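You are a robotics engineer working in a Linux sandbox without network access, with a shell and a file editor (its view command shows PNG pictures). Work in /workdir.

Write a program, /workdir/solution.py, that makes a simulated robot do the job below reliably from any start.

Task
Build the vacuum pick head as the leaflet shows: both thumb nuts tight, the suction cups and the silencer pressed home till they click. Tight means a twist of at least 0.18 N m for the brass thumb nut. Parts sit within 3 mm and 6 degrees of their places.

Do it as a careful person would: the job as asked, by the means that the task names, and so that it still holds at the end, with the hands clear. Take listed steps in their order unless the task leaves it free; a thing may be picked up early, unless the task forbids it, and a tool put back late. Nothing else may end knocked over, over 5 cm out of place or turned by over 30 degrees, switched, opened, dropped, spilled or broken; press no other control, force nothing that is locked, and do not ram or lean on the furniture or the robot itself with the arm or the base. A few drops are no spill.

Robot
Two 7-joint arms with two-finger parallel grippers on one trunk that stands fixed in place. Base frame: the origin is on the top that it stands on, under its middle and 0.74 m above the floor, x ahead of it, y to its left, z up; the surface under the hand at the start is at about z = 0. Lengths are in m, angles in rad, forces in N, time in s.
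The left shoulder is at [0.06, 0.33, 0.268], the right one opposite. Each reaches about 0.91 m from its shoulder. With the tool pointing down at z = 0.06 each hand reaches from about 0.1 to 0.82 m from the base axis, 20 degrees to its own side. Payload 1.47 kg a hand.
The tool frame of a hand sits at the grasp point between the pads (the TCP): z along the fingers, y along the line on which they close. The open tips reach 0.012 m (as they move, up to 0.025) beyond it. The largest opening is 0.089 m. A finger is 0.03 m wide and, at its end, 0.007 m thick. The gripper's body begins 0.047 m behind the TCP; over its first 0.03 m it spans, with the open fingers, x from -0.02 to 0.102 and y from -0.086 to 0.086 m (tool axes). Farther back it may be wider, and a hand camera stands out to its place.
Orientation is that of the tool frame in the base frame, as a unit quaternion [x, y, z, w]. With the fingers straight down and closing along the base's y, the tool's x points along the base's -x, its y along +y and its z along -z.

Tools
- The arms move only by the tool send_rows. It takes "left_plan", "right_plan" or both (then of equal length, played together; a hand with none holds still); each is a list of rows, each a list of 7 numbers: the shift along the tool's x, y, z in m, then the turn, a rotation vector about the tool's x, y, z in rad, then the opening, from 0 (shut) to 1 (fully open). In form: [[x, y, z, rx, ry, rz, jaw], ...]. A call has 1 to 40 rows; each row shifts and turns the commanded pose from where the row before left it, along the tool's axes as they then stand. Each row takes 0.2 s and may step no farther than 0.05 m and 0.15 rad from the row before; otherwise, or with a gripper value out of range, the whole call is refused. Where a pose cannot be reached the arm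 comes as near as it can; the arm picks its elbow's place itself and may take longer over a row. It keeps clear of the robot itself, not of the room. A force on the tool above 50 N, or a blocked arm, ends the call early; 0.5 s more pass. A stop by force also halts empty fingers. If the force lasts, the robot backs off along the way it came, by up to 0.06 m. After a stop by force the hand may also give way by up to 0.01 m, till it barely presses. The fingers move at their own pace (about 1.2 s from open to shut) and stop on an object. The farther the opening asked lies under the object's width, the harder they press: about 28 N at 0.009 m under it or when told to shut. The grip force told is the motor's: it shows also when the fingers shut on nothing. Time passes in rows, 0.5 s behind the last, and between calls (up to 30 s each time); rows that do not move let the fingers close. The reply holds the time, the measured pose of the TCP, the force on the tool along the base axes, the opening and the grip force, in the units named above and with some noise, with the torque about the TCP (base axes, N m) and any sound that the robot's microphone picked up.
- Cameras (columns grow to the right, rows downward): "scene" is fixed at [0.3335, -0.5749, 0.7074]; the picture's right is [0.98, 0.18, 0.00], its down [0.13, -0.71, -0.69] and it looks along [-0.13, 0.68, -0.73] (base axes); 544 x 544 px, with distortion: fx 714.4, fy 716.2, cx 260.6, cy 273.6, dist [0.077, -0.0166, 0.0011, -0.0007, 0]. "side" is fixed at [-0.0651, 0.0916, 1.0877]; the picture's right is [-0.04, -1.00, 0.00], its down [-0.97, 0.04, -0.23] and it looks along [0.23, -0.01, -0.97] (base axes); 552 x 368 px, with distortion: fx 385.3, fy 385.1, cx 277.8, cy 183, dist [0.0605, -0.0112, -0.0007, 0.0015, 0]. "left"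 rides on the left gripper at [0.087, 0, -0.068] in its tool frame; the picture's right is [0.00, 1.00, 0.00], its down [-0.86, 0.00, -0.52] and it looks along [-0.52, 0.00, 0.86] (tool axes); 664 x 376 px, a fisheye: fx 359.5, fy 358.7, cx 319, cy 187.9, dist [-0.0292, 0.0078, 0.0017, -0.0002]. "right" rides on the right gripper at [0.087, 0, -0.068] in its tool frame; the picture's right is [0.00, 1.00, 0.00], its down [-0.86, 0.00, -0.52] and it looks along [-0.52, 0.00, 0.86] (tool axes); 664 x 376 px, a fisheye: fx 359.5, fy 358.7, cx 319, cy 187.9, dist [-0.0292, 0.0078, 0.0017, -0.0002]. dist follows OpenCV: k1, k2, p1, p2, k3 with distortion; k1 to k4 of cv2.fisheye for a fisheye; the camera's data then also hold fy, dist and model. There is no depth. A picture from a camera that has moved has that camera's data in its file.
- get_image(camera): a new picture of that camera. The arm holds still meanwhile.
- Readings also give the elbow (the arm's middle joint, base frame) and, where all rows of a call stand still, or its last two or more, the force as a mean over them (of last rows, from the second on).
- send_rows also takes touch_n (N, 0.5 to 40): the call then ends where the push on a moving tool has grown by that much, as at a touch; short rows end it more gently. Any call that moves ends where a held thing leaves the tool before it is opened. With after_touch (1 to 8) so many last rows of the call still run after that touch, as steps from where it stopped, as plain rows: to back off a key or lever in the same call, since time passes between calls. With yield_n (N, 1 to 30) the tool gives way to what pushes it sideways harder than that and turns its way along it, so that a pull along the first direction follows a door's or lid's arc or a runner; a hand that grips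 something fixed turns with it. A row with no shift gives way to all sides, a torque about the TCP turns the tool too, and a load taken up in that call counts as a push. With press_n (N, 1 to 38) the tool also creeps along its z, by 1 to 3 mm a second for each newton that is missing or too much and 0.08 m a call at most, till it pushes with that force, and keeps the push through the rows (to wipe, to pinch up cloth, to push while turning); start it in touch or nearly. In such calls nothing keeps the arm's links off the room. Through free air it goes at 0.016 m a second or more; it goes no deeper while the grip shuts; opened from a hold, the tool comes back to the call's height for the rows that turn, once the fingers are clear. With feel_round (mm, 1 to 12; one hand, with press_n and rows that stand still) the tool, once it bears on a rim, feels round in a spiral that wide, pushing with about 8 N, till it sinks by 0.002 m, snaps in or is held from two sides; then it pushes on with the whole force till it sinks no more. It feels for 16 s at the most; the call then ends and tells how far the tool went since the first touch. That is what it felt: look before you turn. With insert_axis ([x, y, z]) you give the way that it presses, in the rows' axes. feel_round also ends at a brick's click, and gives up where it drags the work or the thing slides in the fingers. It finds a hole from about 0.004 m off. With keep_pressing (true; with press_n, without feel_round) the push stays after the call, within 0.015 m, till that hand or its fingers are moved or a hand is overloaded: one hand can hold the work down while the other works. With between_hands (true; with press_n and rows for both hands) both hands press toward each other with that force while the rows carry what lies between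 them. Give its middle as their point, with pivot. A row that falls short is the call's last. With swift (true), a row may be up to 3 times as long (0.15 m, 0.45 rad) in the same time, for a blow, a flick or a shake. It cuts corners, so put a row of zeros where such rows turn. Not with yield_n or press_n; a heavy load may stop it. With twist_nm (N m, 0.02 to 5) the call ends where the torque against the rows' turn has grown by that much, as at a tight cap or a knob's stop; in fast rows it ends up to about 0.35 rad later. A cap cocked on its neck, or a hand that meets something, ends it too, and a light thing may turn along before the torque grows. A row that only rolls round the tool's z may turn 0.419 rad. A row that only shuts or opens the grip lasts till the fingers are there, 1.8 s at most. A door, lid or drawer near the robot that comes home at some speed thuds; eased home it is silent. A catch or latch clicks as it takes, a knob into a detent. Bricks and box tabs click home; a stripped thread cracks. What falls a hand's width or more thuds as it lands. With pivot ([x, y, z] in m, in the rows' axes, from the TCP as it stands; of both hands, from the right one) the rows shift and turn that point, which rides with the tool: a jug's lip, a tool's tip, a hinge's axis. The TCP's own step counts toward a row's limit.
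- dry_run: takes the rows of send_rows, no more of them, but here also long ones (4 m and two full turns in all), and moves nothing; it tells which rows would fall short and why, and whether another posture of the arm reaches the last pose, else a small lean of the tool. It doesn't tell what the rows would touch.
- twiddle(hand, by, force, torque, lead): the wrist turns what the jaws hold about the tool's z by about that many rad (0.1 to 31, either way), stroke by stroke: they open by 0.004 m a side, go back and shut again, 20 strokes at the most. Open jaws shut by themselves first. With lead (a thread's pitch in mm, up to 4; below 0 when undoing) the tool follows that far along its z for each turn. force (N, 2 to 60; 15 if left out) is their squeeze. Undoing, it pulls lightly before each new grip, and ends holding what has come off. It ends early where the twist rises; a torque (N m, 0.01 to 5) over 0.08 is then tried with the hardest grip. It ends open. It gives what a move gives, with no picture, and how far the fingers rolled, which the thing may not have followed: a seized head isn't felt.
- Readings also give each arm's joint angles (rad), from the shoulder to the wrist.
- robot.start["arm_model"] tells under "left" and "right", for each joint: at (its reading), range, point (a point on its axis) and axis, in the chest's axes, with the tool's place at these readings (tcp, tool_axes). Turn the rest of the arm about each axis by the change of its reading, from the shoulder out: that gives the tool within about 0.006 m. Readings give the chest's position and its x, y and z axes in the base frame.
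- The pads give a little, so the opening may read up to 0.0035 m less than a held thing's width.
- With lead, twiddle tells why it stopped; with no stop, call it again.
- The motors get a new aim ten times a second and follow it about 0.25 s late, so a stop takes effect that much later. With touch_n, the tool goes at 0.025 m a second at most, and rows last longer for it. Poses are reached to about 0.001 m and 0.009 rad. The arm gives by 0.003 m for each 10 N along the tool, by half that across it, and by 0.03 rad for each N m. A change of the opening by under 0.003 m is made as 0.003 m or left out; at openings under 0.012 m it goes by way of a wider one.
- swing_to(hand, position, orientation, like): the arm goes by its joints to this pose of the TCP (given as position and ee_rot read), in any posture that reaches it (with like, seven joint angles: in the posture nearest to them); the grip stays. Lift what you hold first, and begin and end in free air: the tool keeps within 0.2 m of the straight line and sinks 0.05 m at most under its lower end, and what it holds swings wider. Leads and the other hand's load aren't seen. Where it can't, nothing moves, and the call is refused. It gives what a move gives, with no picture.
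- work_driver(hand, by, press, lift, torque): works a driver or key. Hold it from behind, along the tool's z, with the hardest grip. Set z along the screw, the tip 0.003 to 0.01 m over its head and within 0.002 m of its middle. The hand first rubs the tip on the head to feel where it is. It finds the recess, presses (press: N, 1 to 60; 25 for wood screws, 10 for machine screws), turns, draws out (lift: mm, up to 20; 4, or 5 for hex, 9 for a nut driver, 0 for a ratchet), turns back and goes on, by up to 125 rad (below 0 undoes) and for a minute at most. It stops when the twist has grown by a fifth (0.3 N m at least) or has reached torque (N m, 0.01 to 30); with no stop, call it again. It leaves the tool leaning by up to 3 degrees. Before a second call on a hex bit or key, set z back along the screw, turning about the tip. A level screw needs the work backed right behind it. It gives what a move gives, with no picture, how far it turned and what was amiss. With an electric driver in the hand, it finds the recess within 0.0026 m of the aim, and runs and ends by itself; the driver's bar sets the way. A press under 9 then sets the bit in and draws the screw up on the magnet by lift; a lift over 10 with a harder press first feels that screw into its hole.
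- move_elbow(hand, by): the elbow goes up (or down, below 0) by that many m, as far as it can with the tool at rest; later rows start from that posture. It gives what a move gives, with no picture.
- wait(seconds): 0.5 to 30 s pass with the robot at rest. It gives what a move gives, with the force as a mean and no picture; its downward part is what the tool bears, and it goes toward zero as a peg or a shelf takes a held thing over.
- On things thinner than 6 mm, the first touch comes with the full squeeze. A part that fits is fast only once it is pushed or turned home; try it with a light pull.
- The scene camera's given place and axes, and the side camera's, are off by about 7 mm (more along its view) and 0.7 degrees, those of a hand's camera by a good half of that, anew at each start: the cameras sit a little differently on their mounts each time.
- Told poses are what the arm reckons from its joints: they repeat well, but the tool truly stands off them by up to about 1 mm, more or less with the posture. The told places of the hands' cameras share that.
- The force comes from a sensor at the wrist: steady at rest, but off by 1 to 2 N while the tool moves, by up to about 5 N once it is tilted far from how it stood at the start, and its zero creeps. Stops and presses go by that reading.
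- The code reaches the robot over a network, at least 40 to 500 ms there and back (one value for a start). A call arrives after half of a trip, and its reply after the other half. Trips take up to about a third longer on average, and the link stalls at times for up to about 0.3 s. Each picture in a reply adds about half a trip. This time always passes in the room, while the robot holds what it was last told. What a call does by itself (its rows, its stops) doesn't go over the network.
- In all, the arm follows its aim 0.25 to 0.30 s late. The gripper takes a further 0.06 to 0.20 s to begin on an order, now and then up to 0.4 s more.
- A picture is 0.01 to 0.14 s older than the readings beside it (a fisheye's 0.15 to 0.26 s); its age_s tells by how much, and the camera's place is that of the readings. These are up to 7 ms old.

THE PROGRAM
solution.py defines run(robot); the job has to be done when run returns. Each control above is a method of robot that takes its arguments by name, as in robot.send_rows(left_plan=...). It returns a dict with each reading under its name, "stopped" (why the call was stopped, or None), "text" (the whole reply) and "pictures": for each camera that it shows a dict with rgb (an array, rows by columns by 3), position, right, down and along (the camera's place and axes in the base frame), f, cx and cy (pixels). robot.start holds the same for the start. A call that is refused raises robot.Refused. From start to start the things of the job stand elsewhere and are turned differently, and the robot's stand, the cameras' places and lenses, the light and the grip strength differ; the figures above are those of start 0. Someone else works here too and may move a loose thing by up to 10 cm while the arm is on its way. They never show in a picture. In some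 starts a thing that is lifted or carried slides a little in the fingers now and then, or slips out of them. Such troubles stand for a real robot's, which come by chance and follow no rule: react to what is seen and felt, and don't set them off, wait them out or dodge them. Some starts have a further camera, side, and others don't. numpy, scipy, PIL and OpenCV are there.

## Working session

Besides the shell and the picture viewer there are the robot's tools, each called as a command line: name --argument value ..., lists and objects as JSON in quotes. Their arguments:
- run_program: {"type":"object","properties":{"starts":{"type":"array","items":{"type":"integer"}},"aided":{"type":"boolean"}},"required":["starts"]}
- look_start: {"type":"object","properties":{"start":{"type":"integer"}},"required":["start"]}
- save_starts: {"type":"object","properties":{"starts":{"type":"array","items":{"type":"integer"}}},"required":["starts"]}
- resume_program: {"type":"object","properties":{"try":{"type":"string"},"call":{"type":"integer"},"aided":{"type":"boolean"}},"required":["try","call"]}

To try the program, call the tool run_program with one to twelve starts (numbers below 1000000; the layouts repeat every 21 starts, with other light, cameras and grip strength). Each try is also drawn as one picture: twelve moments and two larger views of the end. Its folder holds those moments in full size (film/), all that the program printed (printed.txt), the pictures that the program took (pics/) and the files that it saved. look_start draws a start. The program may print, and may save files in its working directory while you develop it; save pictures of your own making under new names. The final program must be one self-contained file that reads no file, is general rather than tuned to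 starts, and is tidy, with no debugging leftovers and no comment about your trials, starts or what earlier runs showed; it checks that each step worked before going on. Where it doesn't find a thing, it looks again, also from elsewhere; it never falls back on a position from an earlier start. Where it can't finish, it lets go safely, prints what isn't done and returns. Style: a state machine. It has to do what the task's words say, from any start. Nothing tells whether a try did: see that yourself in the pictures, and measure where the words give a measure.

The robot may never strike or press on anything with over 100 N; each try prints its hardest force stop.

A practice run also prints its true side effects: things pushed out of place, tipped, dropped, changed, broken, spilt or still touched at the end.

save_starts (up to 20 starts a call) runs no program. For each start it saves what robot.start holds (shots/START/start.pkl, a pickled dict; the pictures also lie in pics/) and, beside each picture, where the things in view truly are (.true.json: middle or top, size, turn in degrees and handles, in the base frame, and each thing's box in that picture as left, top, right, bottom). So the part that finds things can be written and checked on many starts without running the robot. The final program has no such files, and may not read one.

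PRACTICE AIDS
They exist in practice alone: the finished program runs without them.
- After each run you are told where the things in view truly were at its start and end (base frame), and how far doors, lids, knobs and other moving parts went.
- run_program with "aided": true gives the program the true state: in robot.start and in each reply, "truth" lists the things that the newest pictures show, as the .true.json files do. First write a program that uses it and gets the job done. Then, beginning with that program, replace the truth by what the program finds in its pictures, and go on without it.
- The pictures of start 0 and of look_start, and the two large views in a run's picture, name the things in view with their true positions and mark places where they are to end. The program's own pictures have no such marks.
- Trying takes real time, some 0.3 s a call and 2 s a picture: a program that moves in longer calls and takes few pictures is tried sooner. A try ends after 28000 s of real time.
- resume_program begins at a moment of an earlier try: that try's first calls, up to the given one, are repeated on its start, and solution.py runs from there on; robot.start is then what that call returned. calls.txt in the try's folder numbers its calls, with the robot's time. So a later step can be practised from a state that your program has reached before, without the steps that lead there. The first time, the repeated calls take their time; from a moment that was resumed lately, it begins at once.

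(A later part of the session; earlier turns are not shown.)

run_program --starts '[234,233]' --aided true

```text
start 234: the program ran to its end; ended at 761 s after 469 calls; force stops 0; side effects: none; picture: runs/047_start234/film.png
truly, at the start (base frame, m): sintered filter middle [0.078, 0.139, 0.007], turned -96.0 degrees; hard gasket middle [0.028, 0.544, 0.016], turned -81.0 degrees; cup plate middle [0.197, 0.53, 0.01], turned 126.0 degrees; brass thumb nut middle [0.346, 0.025, 0.008], turned -5.0 degrees; brass thumb nut middle [0.242, 0.197, 0.008], turned -164.0 degrees; suction cup middle [0.026, 0.1, 0.012], turned 113.0 degrees; suction cup middle [0.337, 0.311, 0.012], turned 30.0 degrees; suction cup middle [0.007, 0.183, 0.012], turned -136.0 degrees; suction cup middle [0.207, -0.224, 0.012], turned 1.0 degrees; suction cup middle [0.02, -0.143, 0.012], turned 19.0 degrees; plug-in silencer middle [0.073, -0.02, 0.02], turned -38.0 degrees; pick head leaflet middle [0.53, 0.207, 0.133], turned -98.0 degrees; peg board middle [0.25, -0.075, 0.011], turned -90.0 degrees; vacuum manifold middle [0.16, 0.234, 0.024], turned -90.0 degrees; plate rest middle [0.072, 0.551, 0.007], turned -81.0 degrees
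truly, at the end (base frame, m): sintered filter middle [0.341, -0.148, 0.021], turned -90.0 degrees; hard gasket middle [0.342, -0.149, 0.026], turned -90.0 degrees; cup plate middle [0.341, -0.15, 0.038], turned 90.0 degrees; brass thumb nut middle [0.341, -0.052, 0.044], turned -39.0 degrees; brass thumb nut middle [0.341, -0.246, 0.044], turned -123.0 degrees; suction cup middle [0.341, -0.15, 0.052], turned -157.0 degrees; suction cup middle [0.341, -0.175, 0.052], turned -30.0 degrees; suction cup middle [0.341, -0.2, 0.052], turned -122.0 degrees; suction cup middle [0.341, -0.1, 0.052], turned 31.0 degrees; suction cup middle [0.341, -0.125, 0.052], turned 94.0 degrees; plug-in silencer middle [0.341, -0.295, 0.035], turned 34.0 degrees
Done: filter in its pocket (seen)
Done: gasket over the studs (seen)
Done: cup plate over the studs (seen)
Done: thumb nut 1 tight (0.31 N m)
Done: thumb nut 2 tight (0.35 N m)
Done: suction cup 1 clicked home (heard)
Done: suction cup 2 clicked home (heard)
Done: suction cup 3 clicked home (heard)
Done: suction cup 4 clicked home (heard)
Done: suction cup 5 clicked home (heard)
Done: silencer clicked home (heard)
The pick head is built.
clock 760.9 pictures 44 cpu 47

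start 233: the program ran to its end; ended at 854 s after 476 calls; force stops 0; side effects: none; picture: runs/047_start233/film.png
truly, at the start (base frame, m): sintered filter middle [0.128, -0.215, 0.007], turned -144.0 degrees; hard gasket middle [0.068, 0.528, 0.016], turned -72.0 degrees; cup plate middle [0.13, 0.606, 0.023], turned -85.0 degrees; brass thumb nut middle [0.377, -0.107, 0.008], turned 59.0 degrees; brass thumb nut middle [0.036, 0.186, 0.008], turned 118.0 degrees; suction cup middle [0.241, -0.233, 0.012], turned 48.0 degrees; suction cup middle [0.228, 0.153, 0.012], turned -111.0 degrees; suction cup middle [0.338, -0.191, 0.012], turned -91.0 degrees; suction cup middle [0.071, 0.107, 0.012], turned 89.0 degrees; suction cup middle [0.224, 0.204, 0.012], turned 138.0 degrees; plug-in silencer middle [0.197, 0.023, 0.02], turned 168.0 degrees; pick head leaflet middle [0.453, 0.262, 0.133], turned -78.0 degrees; peg board middle [0.25, -0.075, 0.011], turned -90.0 degrees; plate rest middle [0.111, 0.543, 0.007], turned -72.0 degrees
truly, at the end (base frame, m): sintered filter middle [0.424, -0.153, 0.021], turned -105.0 degrees; hard gasket middle [0.423, -0.153, 0.026], turned -105.0 degrees; cup plate middle [0.423, -0.153, 0.038], turned -105.0 degrees; brass thumb nut middle [0.449, -0.06, 0.044], turned 57.0 degrees; brass thumb nut middle [0.398, -0.248, 0.044], turned -34.0 degrees; suction cup middle [0.43, -0.129, 0.052], turned 32.0 degrees; suction cup middle [0.423, -0.153, 0.052], turned -112.0 degrees; suction cup middle [0.436, -0.105, 0.052], turned -107.0 degrees; suction cup middle [0.41, -0.202, 0.052], turned 119.0 degrees; suction cup middle [0.416, -0.177, 0.052], turned 138.0 degrees; plug-in silencer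 middle [0.385, -0.295, 0.035], turned 94.0 degrees
Done: filter in its pocket (seen)
Done: gasket over the studs (seen)
Done: cup plate over the studs (seen)
Done: thumb nut 1 tight (0.31 N m)
Done: thumb nut 2 tight (0.31 N m)
Done: suction cup 1 clicked home (heard)
Done: suction cup 2 clicked home (heard)
Done: suction cup 3 clicked home (heard)
Done: suction cup 4 clicked home (heard)
[569 p38] CARRY: the suction cup is not in the fingers
[648 p44] GRASP: the fingers shut on 0.0000 m instead of the suction cup
Done: suction cup 5 clicked home (heard)
Done: silencer clicked home (heard)
The pick head is built.
clock 853.8 pictures 56 cpu 230
```

```bash
cd /workdir; cat dev/c_sight.py
```

```text
# ------------------------------------------------------------------- sight

MOUNT = np.array([[0, -.8559, -.51716, .08657], [1, 0, 0, 0], [0, -.51716, .8559, -.0683], [0, 0, 0, 1]])
TABLE_GREEN = np.array([0.72, 1.0, 0.84])
CHANNELS = {"pale": (1, 0, 0), "dark": (0, -1, 0), "blue": (-.5, -.5, 1), "gold": (1, -.6, -.4)}
COMPASS = circle(0, 1.0, 0.0, 20)[:, :2]
COARSE = 4  # pixels for each cell of a coarse picture


def table_colour(pictures):
    """The table's colour in one camera: the greenest large part of its pictures."""
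    pixels = np.vstack([picture["rgb"][::8, ::8].reshape(-1, 3) for picture in pictures]) + 1.0
    pixels = pixels[pixels[:, 1] > np.percentile(pixels[:, 1], 30)]
    greenness = np.log(pixels) @ [-1, 2, -1]
    return np.median(pixels[greenness > 0.8 * np.percentile(greenness, 85)], axis=0)


class View:
    """A hand camera's picture, balanced on the table's green, with what the robot itself hides."""

    def __init__(self, picture, tool, opening, robot_beads, mount, table):
        self.focal = np.array([picture["f"], picture["fy"]])
        self.centre = np.array([picture["cx"], picture["cy"]])
        self.bend = np.r_[picture["dist"][3::-1], 1.0]
        self.size = np.array(picture["rgb"].shape[1::-1])
        self.tool, self.opening, self.robot_beads = tool, opening, robot_beads
        self.aim(mount)
        self.balance(cv2.GaussianBlur(picture["rgb"].astype(np.float32), (0, 0), 0.7), table)

    def aim(self, mount):
        self.frame = self.tool @ mount
        self.into, self.eye = inverse(self.frame), self.frame[:3, 3]
        cells = [np.arange((COARSE - 1) / 2, size, COARSE) for size in self.size]
        self.coarse_rays = self.rays(np.stack(np.meshgrid(*cells), -1))
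        self.cover = np.full(self.size[::-1], np.inf, np.float32)
        fingers = place_beads(self.tool, finger_beads(self.opening))
        for spheres, in_front in ((self.robot_beads, False), (fingers, True)):
            far = np.linalg.norm(spheres[:, :3] - self.eye, axis=1)
            spots, ahead = self.project(spheres[:, :3]), carry(self.into, spheres[:, :3])[:, 2] / far
            for n in np.argsort(-far):
                if ahead[n] > 0.2:
                    radius = self.focal[0] * spheres[n, 3] / far[n] * (1.3 - 0.25 * ahead[n]) + 3
                    cv2.circle(self.cover, spots[n].round().astype(int), int(radius),
                               0.0 if in_front else far[n] - 0.3 * spheres[n, 3], -1)

    def balance(self, rgb, table):
        """Scale the colours so that the table has its known green, and sort the pixels by colour."""
        coarse = (cv2.resize(rgb, self.coarse_rays.shape[1::-1], interpolation=cv2.INTER_AREA) + 1) / table
        alike = np.linalg.norm(np.log(coarse / coarse[..., 1:2]), axis=-1) < 0.08
        light = np.median(np.r_[coarse[alike, 1], np.ones(200)])
        self.rgb = rgb * np.float32(TABLE_GREEN / table / light)
        red, green, blue = np.moveaxis(cv2.GaussianBlur(self.rgb, (0, 0), 0.7) + np.float32(0.04), -1, 0)
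        warm, cold = np.log(red / green / 0.73), np.log(blue / green / 0.845)
        plain = (warm > 0.13) & (warm < 0.65) & (np.abs(cold - 0.1) < 0.35)
        masks = {"table": (warm < 0.11) & (warm > -0.3) & (np.abs(cold) < 0.1) & (green > 0.3),
                 "blue": (cold - warm > 0.55) & (cold > 0.3),
                 "gold": (cold < -0.3) & (warm > 0.0) & (warm < 0.95),
                 "yellow": (cold < -0.92) & (green > 0.65),
                 "glare": (warm > 0.2) & (warm < 0.65) & (cold < 0.2) & (red > 1.2),
                 "red": warm > 0.95,
                 "grey": plain,
                 "pale": plain & (red > 0.95),
                 "dark": plain & (green < 0.75)}
        self.masks = {colour: mask.astype(np.uint8) for colour, mask in masks.items()}

    def behind(self, *colours):
        """The same view, but with the pixels of some colours taken to hide whatever is there."""
        view = copy.copy(self)
        for colour in colours:
            view.cover = np.where(cv2.dilate(self.masks[colour], disc(2)), np.float32(0), view.cover)
        return view

    def project(self, points):
        seen = carry(self.into, points)
        aside = np.hypot(seen[..., 0], seen[..., 1]) + 1e-12
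        angle = np.minimum(np.arctan2(aside, seen[..., 2]), 1.5)
        scale = angle * np.polyval(self.bend, angle ** 2) / aside
        return seen[..., :2] * scale[..., None] * self.focal + self.centre

    def rays(self, spots):
        plane = (spots - self.centre) / self.focal
        angle = bent = np.linalg.norm(plane, axis=-1, keepdims=True)
        for _ in range(4):
            angle = bent / np.polyval(self.bend, angle ** 2)
        return np.concatenate([unit(plane) * np.sin(angle), np.cos(angle)], -1) @ self.frame[:3, :3].T

    def on_level(self, rays, z):
        return self.eye + rays * (self.eye[2] - z) / np.maximum(-rays[..., 2:], 0.05)

    @staticmethod
    def sample(image, spots, how=cv2.INTER_NEAREST):
        return cv2.remap(image, spots.astype(np.float32), None, how)

    def shows(self, points, solids):
        """Which points lie in the picture, hidden neither by the robot nor by these bodies."""
        spots, far = self.project(points), np.linalg.norm(points - self.eye, axis=-1)
        inside = np.all((spots > 4) & (spots < self.size - 5), axis=-1)
        return (inside & (self.sample(self.cover, spots[None])[0] > far)
                & (solids.depth(self.eye, unit(points - self.eye)) > far - 0.002))

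    def outline(self, kind, frame):
        """Points on a kind's edges as they would show here, with outward directions and channels."""
        out, eye = [], carry(inverse(frame), self.eye)
        for rim in kind.rims:
            if rim.side * unit(eye - rim.points[0])[2] < 0.3 * abs(rim.side):
                continue
            shown = dot(eye - rim.points, rim.outward) > 0
            points = rim.points - np.outer(shown, rim.sink * UP)
            spots, ahead, beside = self.project(carry(frame, np.stack(
                [points, points + 1e-4 * rim.along, points + 1e-4 * rim.outward])))
            normals = unit(ahead - spots)[:, ::-1] * [1, -1]
            out.append((points, normals * np.sign(dot(normals, beside - spots))[:, None], rim.colour))
        for colour, cloud in kind.knobs:
            out.append((cloud[np.argmax(self.project(carry(frame, cloud)) @ COMPASS.T, 0)], COMPASS, colour))
        return (carry(frame, np.vstack([points for points, _, _ in out])),
                np.vstack([normals for _, normals, _ in out]),
                np.vstack([np.tile(CHANNELS[colour], (len(points), 1)) for points, _, colour in out]))

    def edges(self, spots, normals, channels, reach):
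        """How far along each normal its channel falls most steeply, in pixels; nan where it doesn't."""
        steps = np.arange(-reach - 1.5, reach + 1.6, 0.5)
        lines, aside = spots[:, None] + steps[:, None] * normals[:, None], normals[:, None, ::-1] * [1, -1]
        colours = sum(self.sample(self.rgb, lines + side * aside, cv2.INTER_LINEAR) for side in (-1, 0, 1))
        profile = dot(colours, channels[:, None]) / 3
        fall = profile[:, :-4] - profile[:, 4:]
        before, here, after, steps = fall[:, :-2], fall[:, 1:-1], fall[:, 2:], steps[3:-3]
        worth = (here >= before) * (here > after) * (here > 0.06) * here * np.exp(-(steps / reach) ** 2)
        best = np.arange(len(spots)), np.argmax(worth, axis=1)
        nudge = 0.25 * (before - after)[best] / np.minimum((before - 2 * here + after)[best], -1e-6)
        return np.where(worth[best] > 0, steps[best[1]] + nudge, np.nan)

    def stencil(self, cloud, origin=(0, 0), size=None):
        """The outline of a cloud of points, filled, in the picture or in a window of it."""
        image = np.zeros(self.size[::-1] if size is None else size, np.uint8)
        corners = np.round(8 * (self.project(cloud) - origin)).astype(np.int32)
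        return cv2.fillConvexPoly(image, cv2.convexHull(corners), 1, shift=3)


@dataclass
class Fit:
    frame: np.ndarray
    quality: float  # share of the edge points in view that lie on an edge of the picture
    shown: float    # share of the edge points that are in view
    count: float    # and their number


def fit(sights, frame, slack, reaches, others, hinge=None, close=1.2):
    """Move a frame till the members' edges in each (view, members) lie on those of the picture.

    It moves along and about the axes of hinge, about as far as slack says for each of the six.
    The shares count for the worse of the hinge's x and y, so that a bar's ends weigh as its sides do.
    """
    hinge = frame if hinge is None else hinge
    slack, moved, start = np.asarray(slack, float), np.zeros(6), inverse(hinge) @ frame
    for reach in reaches:
        matches = []
        for view, members in sights:
            for n, (kind, place) in enumerate(members):
                points, normals, channels = view.outline(kind, frame @ place)
                shown = view.shows(points, others + Solids([(k, frame @ p) for k, p in members[n + 1:]]))
                spots = view.project(points)
                goals = dot(spots, normals) + view.edges(spots, normals, channels, reach)
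                matches.append((view, carry(start @ inverse(frame), points), normals, goals, shown))
        shown = np.concatenate([match[-1] for match in matches])
        if shown.sum() < 5:
            return Fit(frame, 0.0, 0.0, 0.0)
        for _ in range(3):
            slopes, misses = [], []
            for view, local, normals, goals, _ in matches:
                points = carry(pose(moved[:3], moved[3:]), local)
                reached = dot(view.project(carry(hinge, points + 1e-5 * np.eye(4, 3)[:, None])), normals)
                pull = (reached[:3] - reached[3]).T / 1e-5
                slopes.append(np.c_[pull, np.cross(points - moved[:3], pull)])
                misses.append(goals - reached[3])
            slopes, misses = np.vstack(slopes), np.nan_to_num(np.concatenate(misses), nan=1e3)
            trust = shown / (1 + (misses / (0.3 * reach)) ** 2) ** 2 / max(0.5 * reach, 1.0) ** 2
            weighted = (slopes * slack).T * trust
            moved += slack * np.linalg.solve(weighted @ (slopes * slack) + np.eye(6),
                                             weighted @ misses - moved / np.maximum(slack, 1e-9))
        frame = hinge @ pose(moved[:3], moved[3:]) @ start
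    bearing = unit(slopes[:, :2]) ** 2
    return Fit(frame, np.min((shown & (np.abs(misses) < close)) @ bearing / (shown @ bearing + 0.3)),
               np.min(shown @ bearing / bearing.sum(axis=0)) * len(sights), np.min(shown @ bearing))


def fit_held(view, thing):
    """Fit a part between the pads, which leave it free to slide down and to pitch."""
    sideways = 0.0 if thing.kind.round else 1.0
    slack = (.0015, .0005 * sideways, .004, 0, .04, .005 * sideways)
    hinge = shifted(about(2, np.arctan2(-view.tool[0, 1], view.tool[1, 1])), view.tool[:3, 3])

    def best_from(shifts, pitches):
        starts = [hinge @ pose((shift, 0, -drop), (0, pitch, 0)) @ inverse(hinge) @ thing.frame
                  for shift in shifts for drop in (0, 0.004) for pitch in pitches]
        return max((fit([(view, thing.features())], start, slack, (10, 6, 3, 2), Solids([]), hinge, close=1.8)
                    for start in starts), key=worth)

    def worth(found):
        return found.quality - 15 * min(distance(found.frame, thing.frame), 0.006)

    found = best_from(BARBS if thing.kind is PLATE else [0], [0])
    if found.quality > 0.75 or thing.kind.round:
        return found
    return max(found, best_from([0], rad([4, -4, 8, -8, 14, -14])), key=worth)


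def finger_edges(opening):
    """The edges of the dark fingers that their hand's camera sees against the table."""
    y, z = opening / 2 - 0.0001, tip(opening)
    lines = [((.0157, y + .003, z - .0011), (.0157, y + .0055, z - .0011), 4, UP),
             ((.0157, y + .007, z - .003), (.0157, y + .007, z - .015), 6, (0, 1, 0))]
    if opening > 0.045:
        lines += [((-.011, y, z - .00015), (.009, y, z - .00015), 6, (0, -1, 0)),
                  ((-.01445, y, z - .005), (-.01445, y, z - .025), 6, (0, -1, 0))]
    rims = [Rim("dark", np.linspace(a, b, count) * flip, unit(np.subtract(b, a)) * flip, flip * outward)
            for a, b, count, outward in lines for flip in np.array([[1, 1, 1], [1, -1, 1]])]
    return Kind("fingers", "dark", [], rims)


def calibrate(views):
    """Where a camera truly sits on its hand, from views of the fingers at several openings."""
    sights = []
    for view in views:
        view = copy.copy(view)
        view.tool = np.eye(4)
        view.aim(MOUNT)
        view.cover[:] = np.inf
        sights.append((view, [(finger_edges(view.opening), np.eye(4))]))
    shifts = np.array(list(itertools.product(range(-2, 3), repeat=3))) * (.004, .004, .007) @ MOUNT[:3, :3].T
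    rough = sorted((fit(sights, pose(shift), [.005] * 3 + [0] * 3, (12, 6, 3), Solids([]), MOUNT) for shift in shifts),
                   key=lambda found: found.quality)
    found = max((fit(sights, start.frame, [.005] * 3 + [.01] * 3, (4, 2, 2), Solids([]), MOUNT)
                 for start in rough[-4:]), key=lambda found: found.quality)
    if found.quality < 0.5:
        raise Trouble("the fingers do not show where they should")
    return inverse(found.frame) @ MOUNT


# ------------------------------------------------------- finding flat things

CELL = 0.004
ROLLS = {FILTER: [90], GASKET: [25, -25, 45, -45, 65, -65],  # degrees at which a dropped part may come to rest
         PLATE: [25, -25, 45, -45, 65, -65, 152, -152, 180]}
GRID = np.stack(np.meshgrid(np.arange(-0.36, 0.68, CELL), np.arange(-1.0, 1.0, CELL), indexing="ij"), -1)


def from_above(views, z, solids, colours):
    """For each cell of the grid at a height: the share of the views in which it has each colour."""
    shares, total = np.zeros((len(colours),) + GRID.shape[:2], np.float32), np.zeros(GRID.shape[:2])
    for view in views:
        span = 1.5 * view.eye[2]
        window = tuple(slice(*np.clip((np.array([-span, span]) + at - first) / CELL, 0, 999).astype(int))
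                       for at, first in zip(view.eye, GRID[0, 0]))
        points = np.dstack([GRID[window], np.full(total[window].shape, z)])
        spots, far = view.project(points), np.linalg.norm(points - view.eye, axis=-1)
        free = np.isinf(solids.depth(view.eye, view.coarse_rays)).astype(np.uint8)
        weight = view.sample(free, spots / COARSE - 0.4) * (view.sample(view.cover, spots) > far) / far ** 4
        total[window] += weight
        for share, colour in zip(shares, colours):
            share[window] += weight * view.sample(view.masks[colour], spots)
    return dict(zip(colours, shares / np.float32(total + 1e-9))), total > 0


def likely_places(thing, views, solids, allowed):
    """The frames, in allowed cells of the grid, at which a thing's coloured rectangles agree best with the views."""
< truncated lines 268-378 >
... = cloud.mean(axis=0)
            inner = view.stencil(cloud - centre + view.on_level(ray, level + centre[2]),
                                 spot - reach, (2 * reach + 1,) * 2)
            near, wide = cv2.dilate(inner, disc(1)), cv2.dilate(inner, disc(3))
            scores = (cv2.matchTemplate(np.maximum(shown, 0), np.float32(0.5 * inner + near - 0.5 * wide), cv2.TM_CCORR)
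                      + cv2.matchTemplate(np.minimum(shown, 0), np.float32(inner), cv2.TM_CCORR))
            _, score, _, (column, row) = cv2.minMaxLoc(scores)
            score *= (1 - quarters * (0.2 if kind is NUT else 0.07)) * (0.96 if support else 1.0)
            score *= 1 - 0.6 * abs(yellow - (kind is SILENCER))
            foot = view.on_level(view.rays(spot + [column - reach, row - reach]), level + centre[2]) - centre
            thing = Thing(kind, shifted(place, foot))
            if (score > best[quarters][0] and solids.distance(thing.middle) > 0.003
                    and (not support or support.distance(foot) < 0.002)):
                covered = shown[row:row + 2 * reach + 1, column:column + 2 * reach + 1][inner > 0]
                best[quarters] = (score, thing, np.mean(covered > 0), np.mean(covered < 0))
    return best


def round_parts(view, colour, mask, members):
    """The loose round parts that show in a colour's mask, besides the known members."""
    known = cv2.dilate(knob_stencil(view, members, colour), disc(2))
    plain = 1 - cv2.dilate(view.masks["gold"] | view.masks["blue"] | mask, disc(1))
    coloured, found = mask * (1 - known), []
    untried = cv2.morphologyEx(coloured, cv2.MORPH_CLOSE, disc(1))
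    for _ in range(14):
        _, thickness, _, spot = cv2.minMaxLoc(cv2.distanceTransform(untried, cv2.DIST_L2, 3))
        if thickness < 2.5:
            break
        guesses = [guess for kind in ROUND_KINDS[colour]
                   for guess in round_guesses(view, kind, np.array(spot, float), coloured, plain, members)]
        best, worth = None, 0.55 * max(guess[0] for guess in guesses)
        for score, thing, covered, bare in guesses:
            if covered < 0.35 or bare > 0.25 * covered or score < worth:
                continue
            thing.frame = turned_over(view, thing) if looks_reversed(view, thing) else thing.frame
            edges = fit([(view, thing.members())], thing.frame, (.003, .003, 0, 0, 0, .3 * attitude(thing)), (4, 2),
                        Solids(members), stance(thing), close=1.5)
            thing.frame, thing.fresh = edges.frame, True
            thing.seen_from = np.linalg.norm(thing.middle - view.eye) / min(covered + bare + 0.15, 1.0) ** 2
            if edges.quality > 0.3 and score * (1 + edges.quality) / 2 > worth:
                best, worth = thing, score * (1 + edges.quality) / 2
        if best:
            found.append(best)
            members = members + best.placed()
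            used = cv2.dilate(knob_stencil(view, best.placed(), colour), disc(2)) > 0
            coloured[used] = untried[used] = 0
        else:
            cv2.circle(untried, spot, int(2 * thickness), 0, -1)
    return found


def turned_over(view, thing):
    """A round part's frame if its ends are the other way about, with the same outline in a view."""
    middle = thing.kind.knobs[0][1][:, 2]
    middle = (middle.min() + middle.max()) / 2
    turned = Thing(thing.kind, thing.frame @ lifted(middle) @ about(0, np.pi) @ lifted(-middle))
    ray = thing.middle - view.eye
    return shifted(turned.frame, ray * (thing.middle[2] - turned.middle[2]) / min(ray[2], -0.02))


def looks_reversed(view, thing):
    """Whether a near view shows a cup's socket, a nut's washer or a silencer's stem at the other end."""
    def mean(image, frame, radius, z):
        spots = view.project(carry(frame, circle(0, radius, z)))
        return view.sample(image, spots[None], cv2.INTER_LINEAR)[0].astype(float).mean(axis=0)

    kind, frames = thing.kind, (thing.frame, turned_over(view, thing))
    facing = unit(view.eye - thing.middle) @ thing.frame[:3, 2]
    if np.linalg.norm(thing.middle - view.eye) > (0.4 if kind is NUT else 0.3):
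        return False
    if kind is NUT and attitude(thing) == 1:
        here, there = (mean(view.masks["grey"], frame, .007, .002) for frame in frames)
        return there > here + 0.1
    if kind is SILENCER or abs(facing) < 0.4:
        here, there = (mean(view.masks["table"], frame, .002, .005) for frame in frames)
        return kind is SILENCER and attitude(thing) == 1 and here > there + 0.3
    foot_first = frames[int(facing > 0)]
    if not view.shows(carry(foot_first, circle(0, .005, 0)), Solids([])).all():
        return False
    if kind is CUP:
        shade = mean(view.rgb, foot_first, .001, 0)[2] / mean(view.rgb, foot_first, .005, 0)[2]
        return shade < 0.7 if facing > 0 else shade > 0.9
    washer, wheel = (np.log(mean(view.rgb, foot_first, radius, z) + 0.05) @ (1, 0, -1)
                     for radius, z in ((.006, 0), (.011, .005)))
    return washer < 0.4 * wheel if facing > 0 else washer > 0.7 * wheel


# ------------------------------------------------------------ what is known

FEET = Solids([(FOOT, flat(*base_of(hand))) for hand in HANDS])


class World:
    """Where the table and the things on it were last seen."""

    def __init__(self, views):
        self.things, self.lost_at = [], {}
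        shares, _ = from_above(views, 0.0, Solids([]), ["table"])
        green = ndimage.binary_opening(shares["table"] > 0.6, iterations=3)
        labels, _ = ndimage.label(green)
        sizes = np.bincount(labels[green])
        self.edges = ConvexHull(GRID[green & (sizes[labels] > 0.15 * sizes.max())]).equations
        self.missing = [Thing(kind, np.eye(4)) for kind in FLAT_KINDS]
        for thing in list(self.missing):
            self.search(thing, views, Solids.of(self.things))
        for view in views:
            self.note_round_parts(view, [])

    def of_kind(self, *kinds):
        return [thing for thing in self.things if thing.kind in kinds]

    def without(self, *things):
        return [thing for thing in self.things if thing not in things]

    def loose(self, *besides):
        """The parts other than the manifold."""
        return [thing for thing in self.without(*besides) if thing.kind in PARTS[1:]]

    def inland(self, points):
        """How far points lie inside the table's edges."""
        return -np.max(points[..., :2] @ self.edges[:, :2].T + self.edges[:, 2], axis=-1)

    def lose(self, thing):
        """Note that a thing is not where its frame says."""
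        self.things, self.lost_at[thing.kind] = self.without(thing), thing.middle * [1, 1, 0]
        if not thing.kind.round:
            self.missing.append(thing)

    def note(self, thing, frame, distance):
        thing.frame, thing.seen_from, thing.fresh = frame, distance, True
        self.things = self.without(thing) + [thing]
        self.missing = [other for other in self.missing if other is not thing]

    def look(self, view, held, seat=None):
        """Bring all this up to date with a view; held is a list of what the hand carries.

        The part on the seat that is being worked on is measured too: a flat one by itself,
        before it can mislead the manifold's fit, and a round one by that fit.
        """
        for thing in self.things:
            thing.fresh = False
        if seat and not seat.kind.round:
            self.check_seat(view, seat)
        for thing in self.of_kind(*FLAT_KINDS):
            self.track(thing, view, Solids.of(self.without(thing) + held))
        for thing in list(self.missing):
            self.search(thing, [view], Solids.of(self.things + held))
        if seat and seat.kind.round:
            self.check_seat(view, seat)
        self.note_round_parts(view, held)

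    def track(self, thing, view, others):
        """Fit a flat thing where it was; if it has been moved, look for it all over the view."""
        spheres = place_beads(thing.frame, thing.beads())
        skin = spheres[:, :3] + spheres[:, 3:] * UP
        skin, far = skin[view.shows(skin, others)], np.linalg.norm(thing.middle - view.eye)
        if len(skin) < 0.08 * len(spheres) or far > 0.5:
            return
        found = fit_flat(thing, thing.frame, [view], others, (10, 6, 3, 2))
        if found.quality < 0.7 and far < 0.3:
            found = max([found] + [fit_flat(thing, thing.frame @ flat(*step), [view], others, (7, 3, 2))
                                   for step in 0.006 * COMPASS[::3]], key=lambda found: found.quality)
        if found.quality > 0.6 and found.count > 4:
            if far < max(0.3, thing.seen_from) or distance(found.frame, thing.frame) > 0.012 * far:
                self.note(thing, found.frame, far)
            return
        if len(skin) >= 0.25 * len(spheres):
            if view.sample(view.masks["table"], view.project(skin)[None]).mean() > 0.6:
                self.lose(thing)
                return
            if far < 0.3:
                self.search(thing, [view], others)
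        unmoved = distance(found.frame, thing.frame) < 0.003 and found.quality > 0.35 and found.count > 8
        if thing.kind is MANIFOLD and unmoved and far < 0.3 and not thing.fresh:
            self.note(thing, found.frame, far)

    def search(self, thing, views, others):
        """Look for a flat thing all over some views, lying or else leaning, and note it if it is there."""
        def possible(found):
            spheres = place_beads(found.frame, thing.beads())
            buried = (others + FEET).distance(spheres[:, :3], 0.06) < spheres[:, 3] - 0.003
            return found.shown > 0.2 and buried.mean() < 0.3

        def best_from(frames, groups):
            fits = (fit_flat(thing, frame, group, others, (12, 8, 4, 3)) for frame in frames for group in groups)
            return max(filter(possible, fits), key=lambda found: found.quality, default=Fit(thing.frame, 0.0, 0.0, 0.0))

        places = likely_places(thing, views, others, self.inland(GRID) > (-0.04 if thing.kind is EASEL else -0.2))
        best = best_from(places, [views])
        if best.quality <= 0.55 and thing.kind is not EASEL and len(views) > 1:  # far views may disagree a little
            best = best_from(places[:1], [[view] for view in views])
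        if best.quality < 0.7 and thing.kind in ROLLS and len(views) == 1:
            leans = [leaning(thing.kind, frame, rad(roll), views[0])
                     for frame in places[:2] for roll in ROLLS[thing.kind]]
            other = best_from(leans, [views])
            best = other if other.quality > best.quality + 0.05 else best
        if best.quality > 0.55:
            self.note(thing, best.frame, 2 * min(np.linalg.norm(best.frame[:3, 3] - view.eye) for view in views))

    def note_round_parts(self, view, held):
        """Keep the round parts that are hidden here or known better, and find all others anew."""
        solids = Solids.of([thing for thing in self.things if not thing.kind.round] + held)
        ground, depth = view.on_level(view.coarse_rays, 0.012), solids.depth(view.eye, view.coarse_rays)
        far = np.linalg.norm(ground - view.eye, axis=-1)
        area, open_table = (cv2.resize(np.uint8(cells), view.size, interpolation=cv2.INTER_NEAREST) for cells in (
            (self.inland(ground) > -0.015) & (far < 0.7) & (depth > 0.7 * far),
            ndimage.binary_erosion(np.isinf(depth), iterations=2, border_value=1)))
        glare, grey = (view.masks[colour] * open_table * np.isinf(view.cover) for colour in ("glare", "grey"))
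        gold = view.masks["gold"] | glare
        washers = cv2.dilate(cv2.morphologyEx(grey, cv2.MORPH_OPEN, disc(2)) & cv2.dilate(gold, disc(8)), disc(1))
        masks = {"gold": filled(gold, washers, 1 - view.masks["table"]), "blue": view.masks["blue"]}
        doubtful = []
        for thing in self.of_kind(NUT, SILENCER, CUP):
            far = np.linalg.norm(thing.middle - view.eye)
            skin = carry(thing.frame, thing.kind.knobs[0][1])
            if far < 0.65 and view.shows(skin + 0.012 * unit(view.eye - skin), solids).mean() > 0.8:
                inside = knob_stencil(view, thing.placed(), thing.kind.colour) > 0
                if masks[thing.kind.colour][inside].mean() < 0.3 or view.masks["table"][inside].mean() > 0.3:
                    self.lose(thing)
                elif far < max(1.2 * thing.seen_from, 0.3):
                    self.things.remove(thing)
                    doubtful.append(thing)
        for colour, mask in masks.items():
            members = [member for thing in self.things + held for member in thing.placed()]
            sight = view.behind("blue") if colour == "gold" else view
            found = round_parts(sight, colour, mask * area, members)
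            for old in (thing for thing in doubtful if thing.kind.colour == colour):
                rivals = [new for new in found if new.fresh and np.linalg.norm(old.middle - new.middle) < 0.025]
                if all(new.seen_from > max(1.2 * old.seen_from, 0.3) for new in rivals):
                    found = [new for new in found if new not in rivals] + [old]
                for new in rivals:
                    if new.kind is old.kind and np.linalg.norm(old.middle - new.middle) < 0.009 \
                            and new.frame[:3, 2] @ old.frame[:3, 2] < -0.7:
                        new.frame = turned_over(view, new)
            for thing in found:
                if thing.fresh and looks_reversed(sight, thing):
                    thing.frame = turned_over(view, thing)
            self.things += found

    def check_seat(self, view, seat):
        """Measure how the part on a seat stands, or strike it off if it is not there."""
        manifold = next((thing for thing in self.things if seat in thing.fitted), None)
        if not manifold or np.linalg.norm(carry(manifold.frame, seat.place[:3, 3]) - view.eye) > 0.25:
            return
        kind, before = seat.kind, manifold.fitted.pop(seat)
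        places, slack = [before, seat.place], (.001, .001, .005, 0, 0, 0)
        if not kind.round:
            places += [lifted(rise) @ seat.place @ about(1, side * rise / 0.097)
                       for rise in (0.005, 0.011) for side in (1, -1)]
            slack = (.004, .004, .005, 0, .03, .02)
        found = max((fit([(view, [(kind, np.eye(4))])], manifold.frame @ place, slack, (10, 5, 3, 2),
                         Solids.of(self.things)) for place in places), key=lambda found: found.quality)
        place = inverse(manifold.frame) @ found.frame
        if found.shown < 0.2 or (kind.round and not manifold.fresh):
            manifold.fitted[seat] = before
        elif found.quality > 0.4 and np.hypot(place[0, 3] - seat.x, place[1, 3]) < (0.003 if kind.round else 0.008):
            manifold.fitted[seat] = lifted(place[2, 3], seat.x) @ about(1, -np.arcsin(place[2, 0]))
        elif not kind.round:
            self.things.append(Thing(kind, found.frame))
```

```bash
cd /workdir; sed -n 266,345p dev/c_sight.py; sed -n 1,305p dev/b_things.py | sed -n 60,305p
```

```text
def likely_places(thing, views, solids, allowed):
    """The frames, in allowed cells of the grid, at which a thing's coloured rectangles agree best with the views."""
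    members = [(kind, place) for kind, place in thing.members() if kind.face]
    face = [(colour, x + place[0, 3], y, half_x, half_y) for kind, place in members
            for colour, x, y, half_x, half_y in kind.face if kind is thing.kind or colour not in (None, "table")]
    colours = sorted({colour for colour, *_ in face if colour})
    level = 0.007 if thing.kind in (GASKET, PLATE) else 0.0
    shares, seen = from_above(views, level + max(kind.top + place[2, 3] for kind, place in members), solids, colours)
    if not seen.any():
        return []
    window = ndimage.find_objects(seen.astype(int))[0]
    layers = {colour: (share - shares[thing.kind.colour if colour == "table" else "table"])[window]
              for colour, share in shares.items()}
    for colour in {"blue", "gold"} & set(colours):
        layers[colour] = np.minimum(2 * cv2.dilate(shares[colour][window], np.ones((3, 3))), 1)
    span = int(max(np.hypot(abs(x) + half_x, abs(y) + half_y) for _, x, y, half_x, half_y in face) / CELL) + 1
    cells = np.dstack(np.mgrid[-span:span + 1, -span:span + 1]) * CELL
    yaws = rad(np.arange(0, 360 if thing.kind in (MANIFOLD, EASEL) else 180, 5))
    scores = []
    for yaw in yaws:
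        local, paint = cells @ about(2, yaw)[:2, :2], np.full(cells.shape[:2], -1)
        for colour, x, y, half_x, half_y in face:
            inside = np.all(np.abs(local - [x, y]) <= [half_x, half_y], axis=-1)
            paint[inside] = colours.index(colour) if colour else -1
        kernels = [(colour, np.float32(paint == n)) for n, colour in enumerate(colours) if n in paint]
        scores.append(sum(cv2.filter2D(layers[colour], -1, kernel / kernel.sum(), borderType=cv2.BORDER_CONSTANT)
                          for colour, kernel in kernels) / len(kernels))
    best, turn = np.max(scores, axis=0) * allowed[window], np.argmax(scores, axis=0)
    out = []
    while len(out) < 4 and best.max() > 0.25:
        cell = np.unravel_index(np.argmax(best), best.shape)
        out.append(flat(*GRID[window][cell], yaws[turn[cell]], level))
        best[np.linalg.norm(GRID[window] - GRID[window][cell], axis=-1) < 0.03] = -1
    return out


def leaning(kind, frame, roll, view):
    """The frame of a flat thing that stands on one long edge, where a view shows it as if it had this frame."""
    tipped = Thing(kind, about(2, yaw_of(frame)) @ rolled(kind, roll))
    ray = unit(carry(frame, (0, 0, kind.top)) - view.eye)
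    return shifted(tipped.frame, view.on_level(ray, tipped.middle[2]) - tipped.middle)


def fit_flat(thing, frame, views, others, reaches):
    """Fit a flat thing; one that may lie aslant is laid level if it nearly is."""
    thing, riders = replace(thing, frame=frame), ("blue", "gold") if thing.kind is FILTER else ()
    sights, close = [(view.behind(*riders), thing.features()) for view in views], 1.7 if len(views) == 1 else 2.2
    if thing.kind is EASEL:
        reaches, close = [max(reach, 6) for reach in reaches], 4.0
    if fallen(thing):
        found = fit(sights, frame, (.01, .01, .01, .25 * (thing.kind is PLATE), .06, .06), reaches, others, close=close)
        barbs = views[0].project(carry(found.frame, np.outer(BARBS, (1, 0, 0))))
        return replace(found, quality=0.0) if View.sample(views[0].masks["gold"], barbs[None]).mean() > 0.5 else found
    if thing.kind in (GASKET, PLATE) or (thing.kind is FILTER and frame[2, 3] > 0.004):
        found = fit(sights, frame, (.01, .01, .008, .25, .06, .06), reaches, others, close=close)
        level = min((0.0, REST.top), key=lambda z: abs(z - found.frame[2, 3]))
        if abs(found.frame[2, 3] - level) > 0.003 or found.frame[2, 2] < np.cos(0.05):
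            return found
        frame, reaches = flat(*found.frame[:2, 3], yaw_of(found.frame), level), reaches[-2:]
    elif frame[2, 2] > np.cos(0.05):
        frame = flat(*frame[:2, 3], yaw_of(frame), frame[2, 3] * (frame[2, 3] > 0.004))
    return fit(sights, frame, (.01, .01, .0005, .002, .002, .06), reaches, others, close=close)


# ------------------------------------------------------- finding round parts

ROUND_KINDS = {"gold": (NUT, SILENCER), "blue": (CUP,)}
ATTITUDES = [(0, 0.0)] + [(1, yaw) for yaw in rad(np.arange(0, 180, 20))]


def knob_stencil(view, members, colour):
    out = np.zeros(view.size[::-1], np.uint8)
    for kind, frame in members:
        for cloud in (cloud for knob_colour, cloud in kind.knobs if knob_colour == colour):
            out |= view.stencil(carry(frame, cloud))
    return out


def disc(radius):
    return cv2.getStructuringElement(cv2.MORPH_ELLIPSE, (2 * radius + 1,) * 2)
            for paint, grow in (("table", 0.013), (None, 0.004), (colour, -0.001))
            for x, y, half_x, half_y in boxes]


@dataclass(eq=False)
class Kind:
    name: str
    colour: str
    solids: list
    rims: list = ()     # edges to match in pictures
    knobs: list = ()    # colours and point clouds whose outlines are matched
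    face: list = ()     # coloured rectangles to search for; round parts have none
    waist: float = 0.0  # height on which the pads are centred
    levels: list = ()   # heights to which the finger tips may come down, the best first

    def __post_init__(self):
        self.round = not self.face
        for frame, size in self.solids[:1]:
            self.half_length, self.width, self.top = size[0], 2 * size[1], frame[2, 3] + size[2]


def lifted(z, x=0.0):
    return pose((x, 0, z))


MANIFOLD = Kind(
    "manifold", "dark",
    [block(0, 0, .137, .024, 0, .024)] + [pillar(x, .004, .024, .048) for x in STUDS],
    rims=[border("dark", lifted(.024), .1372, .024, sink=.024), bore("blue", PORT, .0035, .024)],
    knobs=[("blue", circle(PORT, .0075, .024))],
    face=patches("dark", (0, 0, .137, .024)) + [("blue", PORT, 0, .005, .005)], waist=.016, levels=[.006])
BARE_POCKET = Kind("pocket", "dark", [], rims=[border("pale", lifted(.024, MIDDLE), .062, .012, hole=True)])
BARE_STUDS = Kind("studs", "pale", [],
                  knobs=[("pale", lathe(x, [(.036, .0038), (.047, .0038), (.048, .003)])) for x in STUDS])
FILTER = Kind(
    "filter", "pale", [block(0, 0, .061, .011, 0, .013)],
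    rims=[border("pale", lifted(.0125), .0607, .0107)],
    face=patches("pale", (0, 0, .061, .011)), waist=.011, levels=[.004])
GASKET = Kind(
    "gasket", "red", [block(0, 0, .113, .024, 0, .004)],
    rims=[border("pale", lifted(.004), .113, .024), border("pale", lifted(.004), .064, .0131, hole=True),
          bore("pale", -.097, .0045, .004), bore("pale", .097, .0045, .004)],
    face=patches("red", (0, 0, .113, .024)) + [(None, 0, 0, .066, .015)], waist=.002, levels=[-.007, -.001])
PLATE = Kind(
    "cup plate", "pale", [block(0, 0, .113, .024, 0, .008)] + [pillar(x, .005, .008, .02) for x in BARBS],
    rims=[border("pale", lifted(.008), .113, .024),
          bore("pale", -.097, .0045, .008), bore("pale", .097, .0045, .008)],
    knobs=[("gold", np.vstack([circle(0, .006, z, 6)[:, [1, 0, 2]] + [x, 0, 0] for z in (.008, .012)]
                              + [circle(x, .0023, .02, 12)])) for x in BARBS],
    face=patches("pale", (0, 0, .113, .024)) + [("gold", x, 0, .004, .004) for x in BARBS],
    waist=.005, levels=[-.003, .001])
PLATE_BACK = Kind(
    "plate's back", "pale", [],
    rims=[border("pale", lifted(0), .113, .024)] + [bore("pale", x, .0045, 0, side=-1) for x in (-.097, .097)])
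FILTER_EDGE = Kind(
    "filter's edge", "pale", [], rims=[border("pale", pose((0, .011, .0065), (rad(90), 0, 0)), .0607, .0062)])
FALLEN = {PLATE: PLATE_BACK, FILTER: FILTER_EDGE}  # what shows of a part that has fallen over
NUT = Kind(
    "thumb nut", "gold", [pillar(0, .014, 0, .016)],
    rims=[bore("pale", 0, .004, .016), bore("pale", 0, .004, 0, side=-1)],
    knobs=[("gold", lathe(0, [(.005, .0138), (.016, .0138)]))], waist=.012, levels=[.003, .008])
CUP = Kind(
    "suction cup", "blue", [pillar(0, .0075, 0, .025)],
    knobs=[("blue", lathe(0, [(0, .0067), (.0137, .0075), (.025, .0075)]))],
    waist=.019, levels=[.006, .012, .017])
SILENCER = Kind(
    "silencer", "gold", [pillar(0, .0076, .008, .039), pillar(0, .004, 0, .008)],
    knobs=[("gold", lathe(0, [(.0125, .0074), (.038, .0074), (.039, .0064)]))],
    waist=.03, levels=[.017, .026])
BOARD = Kind(
    "peg board", "pale", [block(0, 0, .135, .025, 0, .016), block(0, 0, .11, .002, .016, .021)],
    rims=[border("pale", lifted(.016), .135, .025)], face=patches("pale", (0, 0, .135, .025)))
REST = Kind(
    "plate rest", "pale",
    [block(x, 0, .005, .08, 0, .014) for x in (-.078, .078)] + [block(0, 0, .073, .007, 0, .006)],
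    rims=[border("pale", lifted(.014, x), .005, .08) for x in (-.078, .078)]
    + [border("pale", lifted(.006), .073, .007)],
    face=patches("pale", (-.078, 0, .005, .08), (.078, 0, .005, .08), (0, 0, .073, .007)))
SHEET = pose((0, -.018, .133), (rad(59.5), 0, 0))
EASEL = Kind(
    "leaflet", "pale", [block(0, 0, .21, .0965, 0, .004), (SHEET @ lifted(-.05), (.21, .154, .05, 0))],
    rims=[border("pale", SHEET, .21, .153)],
    face=[("table", 0, -.1, .235, .025), (None, 0, 0, .214, .1),
          ("grey", 0, 0, .21, .095), ("pale", 0, -.07, .21, .025)])
UNSEEN = Kind("whatever may stand on the table", "pale", [block(0, 0, 1.2, 1.2, 0, .27)])
WALL = Kind("wall", "pale", [block(0, 0, .01, 1.5, 0, .38)])
FOOT = Kind("arm's flange", "pale", [pillar(0, .064, -.01, .037)])
COLUMN = Kind("arm's base", "pale", [pillar(0, .077, .037, .095), pillar(0, .066, .095, .17)])
POST = Kind("post", "dark", [pillar(0, .05, 0, .05), block(-.003, 0, .077, .03, .082, .109, .008)])
FLAT_KINDS = (EASEL, GASKET, MANIFOLD, PLATE, BOARD, REST, FILTER)
PARTS = (MANIFOLD, FILTER, GASKET, PLATE, NUT, CUP, SILENCER)


@dataclass(eq=False)
class Seat:
    """A part's place along the manifold, and the heights of its underside on the way there."""
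    name: str
    kind: Kind
    x: float
    entry: float  # where it meets the manifold if it is off centre
    sunk: float   # how deep the hand brings it before it is let go, pressed or turned
    home: float

    @property
    def place(self):
        return lifted(self.home, self.x)

    def is_home(self, place):
        """Whether a flat part that has this place on the manifold lies all the way down, at both ends."""
        return abs(place[2, 3] - self.home) + abs(place[2, 0]) * 0.86 * self.kind.half_length < 0.0048


SEATS = ([Seat("filter in its pocket", FILTER, MIDDLE, .024, .0205, .0145),
          Seat("gasket over the studs", GASKET, MIDDLE, .048, .032, .024),
          Seat("cup plate over the studs", PLATE, MIDDLE, .048, .032, .028)]
         + [Seat(f"thumb nut {n + 1} tight", NUT, x, .048, .0434, .036) for n, x in enumerate(STUDS)]
         + [Seat(f"suction cup {n + 1} clicked home", CUP, MIDDLE + x, .048, .0402, .0402)
            for n, x in enumerate(BARBS)]
         + [Seat("silencer clicked home", SILENCER, PORT, .024, .017, .016)])


@dataclass(eq=False)
class Thing:
    kind: Kind
    frame: np.ndarray
    seen_from: float = 1.0                       # distance of the best look at it
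    fresh: bool = False                          # whether the newest picture placed it
    fitted: dict = field(default_factory=dict)   # seats that are taken, with each part's place

    def members(self):
        """Its own kind and those of the parts on it, each with its place in the thing's frame."""
        return [(self.kind, np.eye(4))] + [(seat.kind, place) for seat, place in self.fitted.items()]

    def features(self):
        """The members whose edges show in pictures."""
        if fallen(self):
            return [(FALLEN[self.kind], np.eye(4))]
        kinds = {seat.kind for seat in self.fitted}
        bare = [kind for kind, cover in ((BARE_POCKET, FILTER), (BARE_STUDS, GASKET))
                if self.kind is MANIFOLD and cover not in kinds]
        own, *parts = self.members()
        return ([own] + [(kind, np.eye(4)) for kind in bare]
                + [(kind, place) for kind, place in parts if PLATE not in kinds or kind not in (FILTER, GASKET)])

    def placed(self):
        return [(kind, self.frame @ place) for kind, place in self.members()]

    @property
    def middle(self):
        return carry(self.frame, (0, 0, self.kind.top / 2))

    def beads(self):
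        """Spheres along its solids' edges, in its own frame."""
        out = []
        for kind, place in self.members():
            for frame, (half_x, half_y, half_z, corner) in kind.solids:
                radius = min(half_y, half_z)
                counts = np.ceil((np.array([half_x, half_y, half_z]) - radius) / max(radius, 0.006)) + 1
                spans = [np.linspace(radius - half, half - radius, int(min(count, 12)))
                         for half, count in zip((half_x, half_y, half_z), counts)]
                points = np.array(list(itertools.product(*spans)))
                points = points[np.hypot(*points[:, :2].T) <= (corner or 1)]
                out.append(np.c_[carry(place @ frame, points), np.full(len(points), radius)])
        return np.vstack(out)


def resting(kind, quarters):
    """A part's frame over the point below its middle, tipped by so many quarter turns."""
    tipped = about(1, quarters * np.pi / 2)
    return lifted(np.abs(tipped[2, :3]) @ (kind.width, 0, kind.top) / 2) @ tipped @ lifted(-kind.top / 2)


def attitude(thing):
    """Whether it stands (0), lies (1) or stands on its head (2)."""
    return int(round(np.arccos(np.clip(thing.frame[2, 2], -1, 1)) / (np.pi / 2)))


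def aslant(thing, by=rad(8)):
    """Whether a flat thing leans on something with one of its long edges."""
    return not thing.kind.round and abs(thing.frame[2, 1]) > np.sin(by)


def fallen(thing):
    """Whether it is the plate on its barbs or the filter on its long edge."""
    return thing.kind in FALLEN and thing.frame[2, 2] < 0.2


def rolled(kind, roll):
    """A flat part's frame over the point below its middle, rolled onto one of its long edges."""
    height = (kind.width * abs(np.sin(roll)) + kind.top * abs(np.cos(roll))) / 2
    return lifted(height) @ about(0, roll) @ lifted(-kind.top / 2)


def stance(thing):
    """The frame below its middle over which the fingers come down."""
    if aslant(thing) or fallen(thing):
        return thing.frame @ inverse(rolled(thing.kind, np.arctan2(*thing.frame[2, 1:3])))
    return thing.frame @ inverse(resting(thing.kind, attitude(thing)))


class Solids:
    """The bodies of some things, for distances and lines of sight."""
    FACES = unit(np.array([[1, 0, 0], [0, 1, 0], [0, 0, 1], [1, 1, 0], [1, -1, 0]], float))

    def __init__(self, members):
        self.solids = [(inverse(frame @ place), np.array(size))
                       for kind, frame in members for place, size in kind.solids]

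    @classmethod
    def of(cls, things):
        return cls([member for thing in things for member in thing.placed()])

    def __add__(self, other):
        both = Solids([])
        both.solids = self.solids + other.solids
        return both

    def distance(self, points, enough=0.08):
        """Distance of points from the nearest body, negative inside, and at most enough."""
        spread = points.reshape(-1, 3)
        out = np.full(len(spread), enough)
        for into, size in self.solids:
            centre = -into[:3, :3].T @ into[:3, 3]
            span = np.abs(into[:3, :3].T) @ size[:3] + enough
            near = np.flatnonzero(np.abs(spread[:, 1] - centre[1]) < span[1])
            near = near[np.all(np.abs(spread[near] - centre) < span, axis=1)]
            x, y, z = (np.abs(carry(into, spread[near])) - size[:3] + size[3] * np.array([1, 1, 0])).T
            side = np.hypot(np.maximum(x, 0), np.maximum(y, 0)) + np.minimum(np.maximum(x, y), 0) - size[3]
            gap = np.hypot(np.maximum(side, 0), np.maximum(z, 0)) + np.minimum(np.maximum(side, z), 0)
            out[near] = np.minimum(out[near], gap)
        return out.reshape(points.shape[:-1])

    def depth(self, eye, rays):
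        """How far rays from an eye run till they meet a body."""
        spread = rays.reshape(-1, 3)
        out = np.full(len(spread), np.inf)
        for into, size in self.solids:
            start = carry(into, eye)
            near = np.flatnonzero((spread @ (start @ into[:3, :3])) ** 2 > start @ start - size[:3] @ size[:3])
            if len(near):
                half = np.r_[size[:3], [(size[0] + size[1] - 2 * size[3]) / np.sqrt(2) + size[3]] * 2]
                start, slope = self.FACES @ start, spread[near] @ (self.FACES @ into[:3, :3]).T + 1e-9
                one, other = (-half - start) / slope, (half - start) / slope
                enter, leave = np.minimum(one, other).max(-1), np.maximum(one, other).min(-1)
                out[near] = np.minimum(out[near], np.where((enter < leave) & (enter > 0), enter, np.inf))
        return out.reshape(rays.shape[:-1])
```

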